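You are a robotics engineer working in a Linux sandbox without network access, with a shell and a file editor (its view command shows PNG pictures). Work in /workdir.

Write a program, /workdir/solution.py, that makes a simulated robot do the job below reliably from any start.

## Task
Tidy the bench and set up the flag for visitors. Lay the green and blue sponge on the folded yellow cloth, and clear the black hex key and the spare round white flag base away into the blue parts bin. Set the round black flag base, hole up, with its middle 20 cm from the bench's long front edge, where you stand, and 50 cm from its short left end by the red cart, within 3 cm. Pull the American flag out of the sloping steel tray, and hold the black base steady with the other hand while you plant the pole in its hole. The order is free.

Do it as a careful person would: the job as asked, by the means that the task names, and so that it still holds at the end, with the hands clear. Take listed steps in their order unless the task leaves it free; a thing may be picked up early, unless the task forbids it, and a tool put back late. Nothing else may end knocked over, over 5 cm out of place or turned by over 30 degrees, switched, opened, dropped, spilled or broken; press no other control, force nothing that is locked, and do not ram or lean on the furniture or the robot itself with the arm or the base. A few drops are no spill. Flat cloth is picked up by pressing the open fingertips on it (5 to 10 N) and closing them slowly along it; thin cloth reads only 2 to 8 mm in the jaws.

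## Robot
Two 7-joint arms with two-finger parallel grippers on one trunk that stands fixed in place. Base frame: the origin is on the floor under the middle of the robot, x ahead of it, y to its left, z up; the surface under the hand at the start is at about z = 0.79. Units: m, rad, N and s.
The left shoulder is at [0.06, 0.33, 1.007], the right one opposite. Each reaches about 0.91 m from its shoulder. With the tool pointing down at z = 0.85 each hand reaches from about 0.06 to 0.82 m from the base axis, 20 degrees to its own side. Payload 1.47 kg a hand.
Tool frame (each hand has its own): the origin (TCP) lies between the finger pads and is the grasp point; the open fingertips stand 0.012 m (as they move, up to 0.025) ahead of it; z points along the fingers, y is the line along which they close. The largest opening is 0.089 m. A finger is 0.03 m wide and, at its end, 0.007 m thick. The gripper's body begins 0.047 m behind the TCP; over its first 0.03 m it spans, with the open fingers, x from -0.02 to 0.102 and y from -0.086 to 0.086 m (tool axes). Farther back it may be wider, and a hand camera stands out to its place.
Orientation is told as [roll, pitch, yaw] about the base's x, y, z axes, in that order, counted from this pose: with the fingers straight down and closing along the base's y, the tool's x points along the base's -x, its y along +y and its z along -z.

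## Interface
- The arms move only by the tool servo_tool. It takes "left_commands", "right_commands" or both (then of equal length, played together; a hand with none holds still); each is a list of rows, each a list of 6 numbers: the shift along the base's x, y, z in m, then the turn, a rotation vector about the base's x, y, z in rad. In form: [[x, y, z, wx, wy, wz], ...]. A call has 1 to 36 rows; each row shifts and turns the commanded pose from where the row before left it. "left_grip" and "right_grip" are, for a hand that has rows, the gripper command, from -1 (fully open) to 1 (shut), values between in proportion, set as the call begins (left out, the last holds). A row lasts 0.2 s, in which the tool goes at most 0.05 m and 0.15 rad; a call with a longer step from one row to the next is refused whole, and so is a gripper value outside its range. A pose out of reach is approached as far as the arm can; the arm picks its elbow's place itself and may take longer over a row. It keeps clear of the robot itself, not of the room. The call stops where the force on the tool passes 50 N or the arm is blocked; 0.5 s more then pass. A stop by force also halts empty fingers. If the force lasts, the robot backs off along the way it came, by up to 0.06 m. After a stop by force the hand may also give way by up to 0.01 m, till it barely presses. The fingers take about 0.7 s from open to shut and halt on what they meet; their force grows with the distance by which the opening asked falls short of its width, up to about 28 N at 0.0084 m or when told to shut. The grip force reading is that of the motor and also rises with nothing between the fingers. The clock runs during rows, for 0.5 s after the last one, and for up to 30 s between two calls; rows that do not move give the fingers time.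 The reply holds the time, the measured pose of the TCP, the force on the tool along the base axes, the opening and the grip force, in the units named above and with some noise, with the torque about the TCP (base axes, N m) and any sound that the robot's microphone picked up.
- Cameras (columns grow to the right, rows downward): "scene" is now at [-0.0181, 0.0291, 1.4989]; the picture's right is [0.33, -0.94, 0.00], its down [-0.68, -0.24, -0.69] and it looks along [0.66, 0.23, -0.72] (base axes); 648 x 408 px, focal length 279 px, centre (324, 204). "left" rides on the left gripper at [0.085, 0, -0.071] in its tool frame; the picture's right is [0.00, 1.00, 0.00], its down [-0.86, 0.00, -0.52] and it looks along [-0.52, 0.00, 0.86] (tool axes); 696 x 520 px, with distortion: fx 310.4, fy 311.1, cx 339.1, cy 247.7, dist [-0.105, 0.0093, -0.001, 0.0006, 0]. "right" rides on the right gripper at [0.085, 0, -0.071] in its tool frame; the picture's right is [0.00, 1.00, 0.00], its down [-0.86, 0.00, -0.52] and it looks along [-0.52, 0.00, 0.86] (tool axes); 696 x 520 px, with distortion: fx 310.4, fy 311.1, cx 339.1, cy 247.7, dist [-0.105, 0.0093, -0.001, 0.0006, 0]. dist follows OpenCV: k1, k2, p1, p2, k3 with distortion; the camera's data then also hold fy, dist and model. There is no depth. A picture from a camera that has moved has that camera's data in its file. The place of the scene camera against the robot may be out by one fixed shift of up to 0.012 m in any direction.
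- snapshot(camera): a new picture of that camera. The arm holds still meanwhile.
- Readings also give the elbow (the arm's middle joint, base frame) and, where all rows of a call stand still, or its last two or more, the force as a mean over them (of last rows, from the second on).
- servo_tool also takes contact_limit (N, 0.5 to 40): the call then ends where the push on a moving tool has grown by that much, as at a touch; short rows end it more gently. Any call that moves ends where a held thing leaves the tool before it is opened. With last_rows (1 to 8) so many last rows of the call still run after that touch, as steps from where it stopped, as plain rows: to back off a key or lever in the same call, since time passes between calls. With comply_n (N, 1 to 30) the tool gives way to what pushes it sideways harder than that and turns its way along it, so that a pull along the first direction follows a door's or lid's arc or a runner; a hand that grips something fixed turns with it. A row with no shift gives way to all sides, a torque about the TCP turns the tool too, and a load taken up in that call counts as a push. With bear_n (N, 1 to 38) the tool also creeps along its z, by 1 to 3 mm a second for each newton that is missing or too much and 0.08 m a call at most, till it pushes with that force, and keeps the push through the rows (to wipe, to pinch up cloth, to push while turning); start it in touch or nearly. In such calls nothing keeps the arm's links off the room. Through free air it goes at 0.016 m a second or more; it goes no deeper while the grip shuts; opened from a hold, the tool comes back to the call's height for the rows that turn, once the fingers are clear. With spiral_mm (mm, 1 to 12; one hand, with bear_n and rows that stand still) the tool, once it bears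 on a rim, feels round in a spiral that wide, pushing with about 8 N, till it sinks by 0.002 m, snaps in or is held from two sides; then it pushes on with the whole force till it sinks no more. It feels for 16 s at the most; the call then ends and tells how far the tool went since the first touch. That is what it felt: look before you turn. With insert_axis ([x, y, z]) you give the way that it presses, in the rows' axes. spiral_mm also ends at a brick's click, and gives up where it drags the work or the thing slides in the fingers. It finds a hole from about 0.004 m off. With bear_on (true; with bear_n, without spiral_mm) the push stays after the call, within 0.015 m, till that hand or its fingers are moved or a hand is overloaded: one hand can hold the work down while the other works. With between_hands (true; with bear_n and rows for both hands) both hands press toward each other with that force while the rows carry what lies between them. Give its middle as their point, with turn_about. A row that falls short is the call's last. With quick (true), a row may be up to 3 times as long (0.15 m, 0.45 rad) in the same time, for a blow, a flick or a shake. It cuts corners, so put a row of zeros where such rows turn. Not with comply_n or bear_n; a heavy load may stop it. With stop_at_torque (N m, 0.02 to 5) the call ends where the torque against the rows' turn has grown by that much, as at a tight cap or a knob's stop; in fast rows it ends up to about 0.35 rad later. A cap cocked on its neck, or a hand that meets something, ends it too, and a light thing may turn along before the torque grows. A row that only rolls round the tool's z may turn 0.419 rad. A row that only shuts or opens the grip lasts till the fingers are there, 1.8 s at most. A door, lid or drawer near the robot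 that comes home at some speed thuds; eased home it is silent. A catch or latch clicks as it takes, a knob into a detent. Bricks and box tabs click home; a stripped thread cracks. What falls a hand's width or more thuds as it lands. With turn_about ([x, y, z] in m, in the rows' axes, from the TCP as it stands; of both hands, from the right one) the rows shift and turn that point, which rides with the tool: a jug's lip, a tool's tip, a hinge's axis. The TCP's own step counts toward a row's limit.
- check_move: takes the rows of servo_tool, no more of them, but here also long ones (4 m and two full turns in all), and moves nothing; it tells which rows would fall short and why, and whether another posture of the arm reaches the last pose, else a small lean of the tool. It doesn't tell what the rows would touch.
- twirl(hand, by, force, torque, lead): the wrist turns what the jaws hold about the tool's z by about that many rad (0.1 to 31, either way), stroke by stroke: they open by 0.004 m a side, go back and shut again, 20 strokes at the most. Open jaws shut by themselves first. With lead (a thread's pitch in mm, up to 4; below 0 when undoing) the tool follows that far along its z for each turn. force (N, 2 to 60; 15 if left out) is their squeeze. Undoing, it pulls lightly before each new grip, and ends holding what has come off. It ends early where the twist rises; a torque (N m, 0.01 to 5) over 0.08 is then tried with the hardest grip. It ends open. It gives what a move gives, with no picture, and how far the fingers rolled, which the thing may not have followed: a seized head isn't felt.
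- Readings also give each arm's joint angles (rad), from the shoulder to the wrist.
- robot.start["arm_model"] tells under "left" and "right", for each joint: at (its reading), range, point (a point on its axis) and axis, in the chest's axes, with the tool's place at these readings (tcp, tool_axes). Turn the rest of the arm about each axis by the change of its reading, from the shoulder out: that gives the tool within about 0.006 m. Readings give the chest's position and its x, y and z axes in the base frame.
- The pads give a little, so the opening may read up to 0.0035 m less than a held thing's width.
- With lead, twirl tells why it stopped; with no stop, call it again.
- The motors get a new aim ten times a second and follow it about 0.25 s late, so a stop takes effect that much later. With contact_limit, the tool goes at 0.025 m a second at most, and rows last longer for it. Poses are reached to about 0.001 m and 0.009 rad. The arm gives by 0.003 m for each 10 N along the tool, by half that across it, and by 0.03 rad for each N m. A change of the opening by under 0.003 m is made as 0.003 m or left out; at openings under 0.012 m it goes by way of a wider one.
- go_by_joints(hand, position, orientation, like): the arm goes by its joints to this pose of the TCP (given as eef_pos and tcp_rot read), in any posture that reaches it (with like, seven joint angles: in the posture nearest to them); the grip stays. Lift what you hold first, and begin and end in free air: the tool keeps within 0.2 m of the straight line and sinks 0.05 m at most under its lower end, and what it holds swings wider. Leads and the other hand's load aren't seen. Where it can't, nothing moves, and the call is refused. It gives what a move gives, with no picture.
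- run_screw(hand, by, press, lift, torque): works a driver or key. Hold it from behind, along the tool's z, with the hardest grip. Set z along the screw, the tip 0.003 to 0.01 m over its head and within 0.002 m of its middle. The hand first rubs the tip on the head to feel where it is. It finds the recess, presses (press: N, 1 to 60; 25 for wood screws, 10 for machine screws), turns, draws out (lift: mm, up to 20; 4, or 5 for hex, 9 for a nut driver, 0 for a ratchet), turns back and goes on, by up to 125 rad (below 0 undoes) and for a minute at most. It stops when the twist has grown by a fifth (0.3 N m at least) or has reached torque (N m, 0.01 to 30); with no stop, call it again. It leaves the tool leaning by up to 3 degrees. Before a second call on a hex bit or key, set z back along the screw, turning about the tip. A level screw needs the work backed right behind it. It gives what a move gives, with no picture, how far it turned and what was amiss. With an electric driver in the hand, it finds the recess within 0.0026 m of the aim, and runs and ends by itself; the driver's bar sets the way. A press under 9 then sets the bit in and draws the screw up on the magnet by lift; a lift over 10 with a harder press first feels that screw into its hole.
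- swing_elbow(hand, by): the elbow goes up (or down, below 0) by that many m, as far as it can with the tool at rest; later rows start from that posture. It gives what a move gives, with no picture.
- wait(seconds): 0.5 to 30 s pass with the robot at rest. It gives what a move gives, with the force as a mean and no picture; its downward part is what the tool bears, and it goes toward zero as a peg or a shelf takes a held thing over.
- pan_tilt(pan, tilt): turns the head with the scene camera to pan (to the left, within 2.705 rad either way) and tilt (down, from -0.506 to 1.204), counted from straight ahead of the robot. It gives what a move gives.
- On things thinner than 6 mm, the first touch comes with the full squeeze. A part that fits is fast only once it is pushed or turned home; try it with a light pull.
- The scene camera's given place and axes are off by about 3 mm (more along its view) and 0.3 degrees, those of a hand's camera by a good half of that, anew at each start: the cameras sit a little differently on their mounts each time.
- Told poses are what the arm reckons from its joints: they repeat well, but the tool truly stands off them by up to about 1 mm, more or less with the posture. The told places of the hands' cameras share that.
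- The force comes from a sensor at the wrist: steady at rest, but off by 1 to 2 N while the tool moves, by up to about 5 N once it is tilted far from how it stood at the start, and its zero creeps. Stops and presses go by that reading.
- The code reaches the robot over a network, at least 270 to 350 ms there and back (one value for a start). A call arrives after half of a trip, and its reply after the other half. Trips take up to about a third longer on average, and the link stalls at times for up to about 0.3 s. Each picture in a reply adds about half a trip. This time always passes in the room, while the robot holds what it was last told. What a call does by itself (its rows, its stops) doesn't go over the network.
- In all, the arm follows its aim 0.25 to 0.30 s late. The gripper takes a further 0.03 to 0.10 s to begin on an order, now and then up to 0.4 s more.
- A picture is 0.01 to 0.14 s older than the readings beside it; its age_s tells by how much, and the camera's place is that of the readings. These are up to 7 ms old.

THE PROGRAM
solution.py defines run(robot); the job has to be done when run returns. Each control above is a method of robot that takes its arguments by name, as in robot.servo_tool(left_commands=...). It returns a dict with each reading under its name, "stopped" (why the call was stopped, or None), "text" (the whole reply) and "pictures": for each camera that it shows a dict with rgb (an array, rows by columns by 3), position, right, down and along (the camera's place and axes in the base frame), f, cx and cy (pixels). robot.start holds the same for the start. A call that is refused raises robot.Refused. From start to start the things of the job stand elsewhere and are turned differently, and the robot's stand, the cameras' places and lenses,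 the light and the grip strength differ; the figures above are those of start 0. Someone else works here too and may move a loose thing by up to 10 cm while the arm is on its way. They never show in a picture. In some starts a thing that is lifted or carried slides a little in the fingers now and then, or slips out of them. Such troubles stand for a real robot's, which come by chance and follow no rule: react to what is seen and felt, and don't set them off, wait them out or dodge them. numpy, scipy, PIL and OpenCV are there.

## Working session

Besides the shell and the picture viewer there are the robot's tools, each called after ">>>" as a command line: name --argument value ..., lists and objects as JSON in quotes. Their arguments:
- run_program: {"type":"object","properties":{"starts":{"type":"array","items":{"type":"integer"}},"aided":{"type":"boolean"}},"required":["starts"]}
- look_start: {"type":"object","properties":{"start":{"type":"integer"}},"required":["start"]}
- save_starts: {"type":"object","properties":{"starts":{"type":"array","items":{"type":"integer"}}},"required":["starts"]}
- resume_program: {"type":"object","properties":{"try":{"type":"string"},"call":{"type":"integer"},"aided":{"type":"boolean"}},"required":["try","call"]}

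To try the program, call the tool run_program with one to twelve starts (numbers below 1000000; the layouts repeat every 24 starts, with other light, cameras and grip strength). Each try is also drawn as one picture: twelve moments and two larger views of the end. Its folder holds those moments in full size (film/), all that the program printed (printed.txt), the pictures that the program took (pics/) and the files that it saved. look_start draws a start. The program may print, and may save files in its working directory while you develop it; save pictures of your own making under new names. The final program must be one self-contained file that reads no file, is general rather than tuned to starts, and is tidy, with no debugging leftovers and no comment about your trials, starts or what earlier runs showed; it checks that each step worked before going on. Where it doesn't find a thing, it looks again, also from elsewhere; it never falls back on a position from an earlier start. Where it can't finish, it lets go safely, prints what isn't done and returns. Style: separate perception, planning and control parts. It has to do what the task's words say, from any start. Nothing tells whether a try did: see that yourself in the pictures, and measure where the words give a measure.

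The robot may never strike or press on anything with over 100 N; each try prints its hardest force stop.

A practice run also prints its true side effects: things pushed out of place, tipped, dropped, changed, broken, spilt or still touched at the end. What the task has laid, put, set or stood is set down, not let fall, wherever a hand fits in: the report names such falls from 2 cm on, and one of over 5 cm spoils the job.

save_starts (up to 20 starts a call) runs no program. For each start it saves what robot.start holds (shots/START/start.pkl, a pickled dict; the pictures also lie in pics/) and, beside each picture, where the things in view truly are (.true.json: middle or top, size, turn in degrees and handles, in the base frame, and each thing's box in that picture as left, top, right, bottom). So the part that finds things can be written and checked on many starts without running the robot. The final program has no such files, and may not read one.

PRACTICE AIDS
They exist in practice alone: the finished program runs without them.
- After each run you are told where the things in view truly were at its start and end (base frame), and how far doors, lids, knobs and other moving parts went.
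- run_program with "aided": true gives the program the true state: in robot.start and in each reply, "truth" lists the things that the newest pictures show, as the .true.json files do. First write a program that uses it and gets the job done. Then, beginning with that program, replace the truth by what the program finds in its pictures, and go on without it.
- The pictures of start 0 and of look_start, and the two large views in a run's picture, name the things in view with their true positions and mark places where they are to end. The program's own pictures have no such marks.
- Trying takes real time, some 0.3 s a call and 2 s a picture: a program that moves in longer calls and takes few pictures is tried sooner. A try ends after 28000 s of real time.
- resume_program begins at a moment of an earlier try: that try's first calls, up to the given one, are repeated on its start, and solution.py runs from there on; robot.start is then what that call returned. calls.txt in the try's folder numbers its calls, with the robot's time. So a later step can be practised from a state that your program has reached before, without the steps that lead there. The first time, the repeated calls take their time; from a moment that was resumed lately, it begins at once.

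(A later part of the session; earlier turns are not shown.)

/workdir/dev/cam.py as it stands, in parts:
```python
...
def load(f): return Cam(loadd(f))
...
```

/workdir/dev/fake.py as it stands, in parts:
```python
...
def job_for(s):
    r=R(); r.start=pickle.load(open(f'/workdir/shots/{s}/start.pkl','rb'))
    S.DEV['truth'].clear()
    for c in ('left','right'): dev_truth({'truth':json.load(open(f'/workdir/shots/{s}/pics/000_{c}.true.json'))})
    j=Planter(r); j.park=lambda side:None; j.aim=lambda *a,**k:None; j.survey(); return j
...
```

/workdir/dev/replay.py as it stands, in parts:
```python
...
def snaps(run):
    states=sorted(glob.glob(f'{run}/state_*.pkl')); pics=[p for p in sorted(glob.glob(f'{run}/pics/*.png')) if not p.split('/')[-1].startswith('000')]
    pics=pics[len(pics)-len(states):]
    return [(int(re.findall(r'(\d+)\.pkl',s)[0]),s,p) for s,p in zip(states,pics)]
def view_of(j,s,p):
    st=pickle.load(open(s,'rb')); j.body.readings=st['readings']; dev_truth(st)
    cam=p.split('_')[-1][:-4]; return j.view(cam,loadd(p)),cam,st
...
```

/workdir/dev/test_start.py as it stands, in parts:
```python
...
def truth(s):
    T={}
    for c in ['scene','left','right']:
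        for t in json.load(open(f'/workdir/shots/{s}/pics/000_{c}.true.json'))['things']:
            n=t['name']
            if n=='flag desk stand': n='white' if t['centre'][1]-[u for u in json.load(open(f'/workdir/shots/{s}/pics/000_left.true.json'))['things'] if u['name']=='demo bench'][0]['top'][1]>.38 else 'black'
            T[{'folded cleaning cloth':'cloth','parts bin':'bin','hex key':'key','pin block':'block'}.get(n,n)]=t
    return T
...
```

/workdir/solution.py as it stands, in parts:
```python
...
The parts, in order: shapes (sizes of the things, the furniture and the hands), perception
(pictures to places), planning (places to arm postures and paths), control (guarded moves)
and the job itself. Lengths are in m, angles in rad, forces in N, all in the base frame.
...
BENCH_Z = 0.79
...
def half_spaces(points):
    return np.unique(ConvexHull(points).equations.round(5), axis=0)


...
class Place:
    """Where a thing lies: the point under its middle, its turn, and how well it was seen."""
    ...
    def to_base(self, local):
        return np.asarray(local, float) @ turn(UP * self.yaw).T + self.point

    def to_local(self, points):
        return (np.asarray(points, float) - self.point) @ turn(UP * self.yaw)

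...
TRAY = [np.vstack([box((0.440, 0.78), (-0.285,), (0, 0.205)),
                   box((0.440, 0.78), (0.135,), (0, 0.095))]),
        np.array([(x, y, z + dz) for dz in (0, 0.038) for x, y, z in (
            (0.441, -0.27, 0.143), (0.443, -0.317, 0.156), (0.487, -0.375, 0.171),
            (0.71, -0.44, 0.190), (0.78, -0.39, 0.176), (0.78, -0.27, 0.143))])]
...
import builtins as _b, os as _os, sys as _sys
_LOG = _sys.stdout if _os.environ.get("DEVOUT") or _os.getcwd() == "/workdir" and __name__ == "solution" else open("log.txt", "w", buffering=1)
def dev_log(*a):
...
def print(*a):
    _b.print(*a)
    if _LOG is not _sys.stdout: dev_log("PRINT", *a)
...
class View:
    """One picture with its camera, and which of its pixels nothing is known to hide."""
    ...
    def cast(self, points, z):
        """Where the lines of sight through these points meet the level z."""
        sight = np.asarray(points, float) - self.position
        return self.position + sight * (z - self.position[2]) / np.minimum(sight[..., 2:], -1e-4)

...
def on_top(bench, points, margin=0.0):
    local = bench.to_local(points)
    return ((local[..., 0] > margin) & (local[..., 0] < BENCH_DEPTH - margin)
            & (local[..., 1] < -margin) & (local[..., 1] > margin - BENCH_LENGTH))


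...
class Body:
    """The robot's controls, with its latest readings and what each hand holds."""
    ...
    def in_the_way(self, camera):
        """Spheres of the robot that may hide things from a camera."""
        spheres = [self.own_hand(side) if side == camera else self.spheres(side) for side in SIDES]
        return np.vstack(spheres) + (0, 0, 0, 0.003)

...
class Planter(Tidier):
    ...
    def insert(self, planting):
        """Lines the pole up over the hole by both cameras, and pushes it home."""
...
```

```bash
cd /workdir; cat > dev/t_cast.py <<'E'
import sys,pickle,json,glob,os
sys.path.insert(0,'/workdir'); os.environ['DEVOUT']='1'
from solution import *
from builtins import print
rows=[]
for s in sorted(map(int,os.listdir('shots'))):
    st=pickle.load(open(f'shots/{s}/start.pkl','rb'))
    tb=[u for u in json.load(open(f'shots/{s}/pics/000_left.true.json'))['things'] if u['name']=='demo bench'][0]['top']
    b=Place(np.array([tb[0]-.38,tb[1]+.69,.79]),0.)
    class R: start=st
    body=Body(R)
    for c in ('left','right','scene'):
        v=View(st['pictures'][c],body.in_the_way(c),[half_spaces(b.to_base(p)) for p in TRAY])
        tone=np.log(v.rgb+8); tone=np.stack([tone.mean(-1),tone[...,0]-tone[...,1],tone[...,2]-tone[...,1]],-1)
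        small=cv2.resize(tone,v.clear.shape[::-1],interpolation=cv2.INTER_AREA)
        P=v.cast(v.position+v.coarse_rays,BENCH_Z); L=b.to_local(P)
        m=v.clear&on_top(b,P,.02)&(L[...,0]<.4)
        n=np.median(small[m],0); sd=1.48*np.median(np.abs(small[m]-n),0)
        fl=v.clear&(L[...,0]<-.03)&(L[...,0]>-.08)&(L[...,1]<0.2)
        f=np.median(small[fl],0)-n if fl.any() else n*np.nan
        rows.append((s,'lrs'.index(c[0]),np.exp(n[0])-8,n[1],n[2],*sd,*f))
R=np.array(rows); np.save('/tmp/cast.npy',R)
for c in range(3):
    r=R[R[:,1]==c]; print('cam',c); print(np.nanpercentile(r[:,2:],[0,5,50,95,100],axis=0).round(2))
for k in (2,3,4):
    o=np.argsort(R[:,k]); print(R[np.r_[o[:5],o[-5:]]].round(2))
E
python3 dev/t_cast.py
```

```text
cam 0
[[ 59.5   -0.13  -0.21   0.06   0.01   0.01  -0.06  -0.21   0.38]
 [ 68.06  -0.01  -0.18   0.06   0.01   0.01  -0.    -0.2    0.41]
 [ 88.03   0.04  -0.12   0.07   0.01   0.01   0.16  -0.2    0.43]
 [106.85   0.1   -0.06   0.09   0.01   0.02   0.27  -0.19   0.44]
 [112.03   0.12  -0.     0.1    0.02   0.02   0.34  -0.16   0.44]]
cam 1
[[ 64.58  -0.13  -0.35   0.05   0.01   0.01  -0.22  -0.21   0.13]
 [ 73.98  -0.01  -0.18   0.06   0.01   0.01  -0.14  -0.2    0.13]
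 [ 93.72   0.05  -0.12   0.06   0.01   0.01   0.18  -0.2    0.43]
 [111.31   0.11  -0.06   0.09   0.01   0.02   0.32  -0.05   0.44]
 [123.6    0.47   0.     0.1    0.01   0.02   0.41  -0.04   0.44]]
cam 2
[[ 49.02  -0.07  -0.19   0.05   0.01   0.01  -0.17  -0.21   0.13]
 [ 62.01  -0.    -0.17   0.05   0.01   0.01  -0.13  -0.2    0.33]
 [ 74.67   0.04  -0.12   0.06   0.01   0.01  -0.02  -0.2    0.44]
 [ 96.97   0.1   -0.05   0.1    0.01   0.02   0.08  -0.13   0.45]
 [106.68   0.14  -0.03   0.11   0.01   0.02   0.11  -0.05   0.45]]
[[170.     2.    49.02   0.03  -0.11   0.06   0.01   0.01  -0.13  -0.19   0.42]
 [270.     2.    54.31   0.02  -0.09   0.06   0.01   0.02   0.    -0.2    0.44]
 [124.     2.    58.96   0.01  -0.05   0.05   0.01   0.01  -0.06  -0.2    0.45]
 [130.     0.    59.5    0.01  -0.1    0.08   0.02   0.02   0.11  -0.2    0.43]
 [  1.     2.    61.17   0.09  -0.14   0.06   0.01   0.02  -0.01  -0.2    0.45]
 [177.     0.   112.03   0.02  -0.08   0.07   0.01   0.01   0.17  -0.2    0.41]
 [224.     1.   112.68   0.04  -0.1    0.06   0.01   0.01   0.24  -0.2    0.42]
 [  9.     1.   114.87   0.04  -0.12   0.06   0.01   0.01   0.39  -0.2    0.41]
 [250.     1.   122.36   0.07  -0.18   0.05   0.01   0.01   0.14  -0.19   0.42]
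 [267.     1.   123.6    0.04  -0.14   0.06   0.01   0.01   0.28  -0.19   0.42]]
[[247.     1.    86.89  -0.13   0.     0.07   0.01   0.01   0.17  -0.2    0.42]
 [175.     0.    86.76  -0.13  -0.     0.08   0.01   0.01   0.11  -0.2    0.43]
 [247.     2.    79.33  -0.07  -0.04   0.06   0.01   0.01  -0.04  -0.2    0.44]
 [196.     1.    83.39  -0.06  -0.1    0.07   0.01   0.01   0.14  -0.2    0.43]
 [175.     2.    95.2   -0.05  -0.03   0.06   0.01   0.01  -0.04  -0.2    0.44]
 [218.     1.    82.6    0.12  -0.15   0.07   0.01   0.01  -0.03  -0.15   0.4 ]
 [121.     1.    93.82   0.13  -0.18   0.07   0.01   0.01   0.18  -0.2    0.43]
 [144.     2.    63.72   0.13  -0.19   0.05   0.01   0.01  -0.1   -0.21   0.45]
 [223.     2.    63.38   0.14  -0.15   0.06   0.01   0.01   0.03  -0.2    0.45]
 [100.     1.    86.37   0.47  -0.35   0.09   0.01   0.02   0.04  -0.2    0.44]]
[[100.     1.    86.37   0.47  -0.35   0.09   0.01   0.02   0.04  -0.2    0.44]
 [250.     0.   107.18   0.07  -0.21   0.08   0.01   0.01   0.06  -0.2    0.43]
 [144.     2.    63.72   0.13  -0.19   0.05   0.01   0.01  -0.1   -0.21   0.45]
 [250.     2.    74.31   0.09  -0.19   0.06   0.01   0.01  -0.05  -0.2    0.45]
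 [250.     1.   122.36   0.07  -0.18   0.05   0.01   0.01   0.14  -0.19   0.42]
 [  7.     0.   111.22  -0.02  -0.03   0.08   0.01   0.01   0.12  -0.2    0.42]
 [  7.     2.    69.29  -0.    -0.03   0.07   0.01   0.02  -0.    -0.2    0.44]
 [175.     2.    95.2   -0.05  -0.03   0.06   0.01   0.01  -0.04  -0.2    0.44]
 [175.     0.    86.76  -0.13  -0.     0.08   0.01   0.01   0.11  -0.2    0.43]
 [247.     1.    86.89  -0.13   0.     0.07   0.01   0.01   0.17  -0.2    0.42]]
```

```bash
cd /workdir; cat > dev/t_cast2.py <<'E'
import sys,os; os.environ['DEVOUT']='1'
sys.path.insert(0,'/workdir/dev'); from replay import *
from builtins import print
S.dev_log=lambda *a:None
for run in sys.argv[1:]:
    j=job_for(int(run.rstrip('/').split('start')[-1])%24); b=j.scene.bench; out={'left':[],'right':[],'scene':[]}
    for n,s,p in snaps(run)[:40]:
        v,cam,st=view_of(j,s,p)
        tone=np.log(v.rgb+8); tone=np.stack([tone.mean(-1),tone[...,0]-tone[...,1],tone[...,2]-tone[...,1]],-1)
        small=cv2.resize(tone,v.clear.shape[::-1],interpolation=cv2.INTER_AREA)
        m=v.clear&on_top(b,v.cast(v.position+v.coarse_rays,BENCH_Z),.02)
        if m.sum()>50: k=np.median(small[m],0); out[cam].append(f'{np.exp(k[0])-8:.0f}/{k[1]:.2f}/{k[2]:.2f}')
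    print(run); [print('  ',c,*o) for c,o in out.items() if o]
E
python3 dev/t_cast2.py runs/044_start100 runs/044_start103 runs/044_start96
cat > dev/t_q.py <<'E'
import sys,pickle,os,numpy as np,cv2
np.set_printoptions(precision=2,suppress=True,linewidth=200)
R=[]
for s in sorted(map(int,os.listdir('shots'))):
    st=pickle.load(open(f'shots/{s}/start.pkl','rb'))
    for i,c in enumerate(('left','right')):
        im=st['pictures'][c]['rgb'].astype(np.float32); g=im.mean(2)
        hp=g-cv2.GaussianBlur(g,(0,0),1.5); noise=1.48*np.median(np.abs(hp[:250]))
        body=im[490:515,250:450]; 
        a=np.abs(cv2.Sobel(cv2.blur(g,(9,1))[455:480,300:400],cv2.CV_32F,0,1))/8
        e=cv2.blur(g,(31,1))[440:500,348]; sharp=np.abs(np.diff(e)).max()/np.ptp(e)
        R.append((s,i,noise,sharp,(im.max(2)>250).mean()*100,np.median(g),np.percentile(g,2)))
R=np.array(R); print(np.percentile(R[:,2:],[0,5,50,95,100],axis=0))
for k in (2,3,4,5,6):
    o=np.argsort(R[:,k]); print(k); print(R[np.r_[o[:3],o[-3:]]])
E
python3 dev/t_q.py
```

```text
runs/044_start100
   left 74/0.07/-0.13 75/0.07/-0.12 67/0.07/-0.12 83/0.07/-0.12 78/0.07/-0.12 68/0.07/-0.13 59/0.07/-0.11 68/0.06/-0.11 81/0.07/-0.12 70/0.07/-0.13 64/0.07/-0.12 67/0.07/-0.13 71/0.07/-0.12 59/0.07/-0.12 77/0.07/-0.12 65/0.08/-0.13 66/0.07/-0.12 76/0.07/-0.12 76/0.07/-0.12 75/0.08/-0.13 70/0.07/-0.13 63/0.08/-0.14
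   right 89/0.47/-0.35 107/0.46/-0.34 103/0.47/-0.34 112/0.46/-0.34 104/0.46/-0.34 106/0.47/-0.34 94/0.47/-0.34 87/0.47/-0.35 105/0.46/-0.34 107/0.46/-0.34 99/0.46/-0.34 102/0.46/-0.34 105/0.46/-0.34 99/0.47/-0.34 100/0.47/-0.35 95/0.47/-0.35 95/0.47/-0.35 103/0.47/-0.34
runs/044_start103
   left 98/0.03/-0.10 106/0.03/-0.10 101/0.04/-0.12 99/0.04/-0.11 106/0.03/-0.10 96/0.03/-0.10 113/0.02/-0.08 118/0.03/-0.09 106/0.03/-0.10 97/0.03/-0.10 122/0.03/-0.11 109/0.04/-0.11 85/0.04/-0.11 113/0.03/-0.10 122/0.03/-0.10 106/0.04/-0.11 94/0.03/-0.11 94/0.04/-0.11 88/0.04/-0.11 88/0.04/-0.11 88/0.03/-0.10 91/0.04/-0.10 122/0.04/-0.10 90/0.04/-0.11 111/0.03/-0.10
   right 121/0.02/-0.11 120/0.02/-0.10 120/0.02/-0.11 118/0.02/-0.10 87/0.01/-0.09 96/0.01/-0.09 94/0.01/-0.09 101/0.01/-0.09 141/0.01/-0.10
runs/044_start96
   left 91/0.02/-0.10 85/0.02/-0.09 90/0.03/-0.10 111/0.02/-0.10 129/0.03/-0.10 101/0.03/-0.09 139/0.02/-0.09 140/0.02/-0.09 113/0.03/-0.10 131/0.02/-0.09 109/0.02/-0.09 97/0.03/-0.11 86/0.03/-0.10 111/0.02/-0.09 99/0.02/-0.10 103/0.03/-0.10 89/0.03/-0.10 106/0.03/-0.10 107/0.03/-0.09 90/0.03/-0.10 100/0.02/-0.09 106/0.03/-0.09 95/0.03/-0.10 97/0.03/-0.10
   right 122/0.07/-0.12 115/0.07/-0.12 85/0.07/-0.11 92/0.07/-0.11 84/0.07/-0.11 89/0.07/-0.11 113/0.07/-0.13
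[[  0.92   0.17   0.    66.67   9.33]
 [  1.15   0.2    0.    75.72  13.72]
 [  1.97   0.32   1.52  96.    21.33]
 [  2.81   0.55   6.16 116.95  27.33]
 [  3.19   0.8   18.27 127.67  32.67]]
2
[[  5.     1.     0.92   0.51   0.    68.    12.33]
 [170.     1.     0.92   0.43   3.17  98.    24.33]
 [245.     1.     0.95   0.3    0.    76.33  13.67]
 [147.     0.     2.95   0.52   4.46 105.33  23.  ]
 [226.     0.     3.02   0.32   0.03  98.67  20.  ]
 [144.     0.     3.19   0.37   2.93 108.33  23.33]]
3
[[150.     1.     2.17   0.17   3.78 107.33  28.67]
 [220.     0.     1.31   0.18   0.89  87.    17.67]
 [ 10.     1.     2.68   0.18   1.04 116.67  24.67]
 [265.     0.     1.99   0.63   2.84 115.    24.  ]
 [177.     0.     1.72   0.69  14.64 117.    28.33]
 [221.     0.     2.14   0.8    2.18  82.33  15.67]]
4
[[  3.     0.     1.52   0.61   0.    78.67  16.  ]
 [  5.     1.     0.92   0.51   0.    68.    12.33]
 [121.     0.     1.53   0.57   0.    74.    12.67]
 [222.     0.     1.51   0.45  12.64 124.33  29.33]
 [177.     0.     1.72   0.69  14.64 117.    28.33]
 [  7.     0.     2.01   0.49  18.27 117.67  28.  ]]
5
[[149.     1.     1.43   0.31   0.    66.67  11.  ]
 [  5.     1.     0.92   0.51   0.    68.    12.33]
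 [130.     0.     2.51   0.36   0.    69.67   9.33]
 [222.     0.     1.51   0.45  12.64 124.33  29.33]
 [267.     1.     1.41   0.3    8.83 126.67  32.67]
 [250.     1.     2.27   0.36   3.14 127.67  24.  ]]
6
[[130.     0.     2.51   0.36   0.    69.67   9.33]
 [149.     1.     1.43   0.31   0.    66.67  11.  ]
 [  5.     1.     0.92   0.51   0.    68.    12.33]
 [222.     0.     1.51   0.45  12.64 124.33  29.33]
 [  9.     1.     1.59   0.3    3.75 117.    32.  ]
 [267.     1.     1.41   0.3    8.83 126.67  32.67]]
```

```bash
cd /workdir; rm -rf /tmp/src_bak_h; cp -r src /tmp/src_bak_h; cat dev/ed.py; cat dev/t_survey.py; cat dev/reg2.py; cat dev/reg2all.sh; grep -n "balance\|\.rgb" src/*.py dev/devlog.py
```

```text
P1,P2,P3,P4,P5=['/workdir/src/'+n for n in ('p1_shapes.py','p2_perception.py','p3_planning.py','p4_control.py','p5_job.py')]
def sub(p,a,b):
    s=open(p).read(); assert s.count(a)==1,(p,s.count(a),a); open(p,'w').write(s.replace(a,b))
def between(p,a,b,new):
    s=open(p).read(); assert s.count(a)==1,(p,s.count(a),a); i=s.index(a); j=s.index(b,i+1) if b else len(s); open(p,'w').write(s[:i]+new+s[j:])
import sys; sys.path.insert(0,'/workdir/dev')
from fake import *
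for s in range(12):
    print('== ',s); job_for(s)
# recomputes the 'seen' and 'rate' lines of the logs with the present code
import sys,os; sys.path.insert(0,'/workdir/dev')
from replay import *
import builtins
S._LOG=open('/dev/null','w')
names=sys.argv[1].split(',')
for run in sys.argv[2:]:
    j=job_for(int(run.rstrip('/').split('start')[-1])%24); sn={n:(s,p) for n,s,p in snaps(run)}; last=None
    for name in names:
        pl=j.scene.places.get(name); builtins.print(run[5:],0,name,'start',f'{pl.quality:.2f}' if pl else 'None')
    known=dict(j.scene.places)
    f=run+'/log.txt' if os.path.exists(run+'/log.txt') else run+'/printed.txt'
    for l in open(f):
        m=re.match(r'\[ *(\d+)\] (seen|rate) (\w+) (.*)',l)
        if not m or int(m[1])>130: continue
        n,kind,name,rest=int(m[1]),m[2],m[3],m[4]
        q=re.match(r'\[(.*?)\] yaw (\S+) q (\S+) (\(.*?\)|\S+)',rest)
        if q and kind=='seen' and name not in('bin','cloth'): known[name]=Place(np.array(q[1].split(),float),np.radians(float(q[2])),float(q[3]),eval(q[4]))
        if name not in names or n not in sn or name not in known: continue
        v,cam,st=view_of(j,*sn[n]); h=st['holds'].get(cam)
        if h and 'name' in h:
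            v.hide(carry(Hold(h['name'],Place(**h['place']),h['point'],h['axes']).spheres(),*j.body.pose(cam))+(0,0,0,0.008))
        j.scene.places={k:known[k] for k in known if k in ('bin','cloth','block','scale',name)}
        if kind=='rate':
            r=FINDERS[name].rate(j.scene.masked(name,v),j.scene.bench,known[name]); builtins.print(run[5:],n,name,'rate','None' if r is None else f'{r:.2f}','was',rest[:5],'z',j.body.pose(cam)[0][2].round(2))
        else:
            pl=j.scene.find_in(name,v,around(known[name].point,0.03 if name in('black','white','key') else 0.09))
            builtins.print(run[5:],n,name,'seen','None' if pl is None else f'{pl.quality:.2f}','was',q[3] if q else None,'shift','-' if pl is None else round(pl.distance(known[name])*1e3,1),'load' if h else '')
(python3 dev/reg2.py $1 runs/018_start{1,2,3,4,5,6} > /tmp/r1.txt 2>&1 &) ; python3 dev/reg2.py $1 runs/019_start{0,7,8,9,10,11} > /tmp/r2.txt 2>&1; while pgrep -f dev/reg2.py >/dev/null; do sleep 1; done; cat /tmp/r1.txt /tmp/r2.txt > /tmp/r.txt
for n in ${1//,/ }; do for k in start seen rate; do echo -n "$n $k: "; grep "$n $k" /tmp/r.txt | awk '{print $5}' | sort -n | tr '\n' ' '; echo; done; done; grep -i -A5 traceback /tmp/r.txt
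src/p2_perception.py:10:        self.rgb = np.asarray(picture["rgb"], np.float32)
src/p2_perception.py:17:        rows, cols = (np.arange(n // self.COARSE) * self.COARSE + 1.5 for n in self.rgb.shape[:2])
src/p2_perception.py:67:    def balance(self, on_bench):
src/p2_perception.py:70:        tone = np.log(self.rgb + 8)
src/p5_job.py:34:    def balanced(self, view):
src/p5_job.py:35:        return view.balance(lambda points: on_top(self.scene.bench, points, 0.01))
src/p5_job.py:44:        return self.balanced(view)
src/p5_job.py:140:        return find_bench([view.balance(lambda p: (np.abs(p[..., 0] - 0.56) < 0.14) & (np.abs(p[..., 1]) < 0.4))
src/p5_job.py:431:        return self.balanced(View(self.body.picture(side), self.body.own_hand(side)))
```

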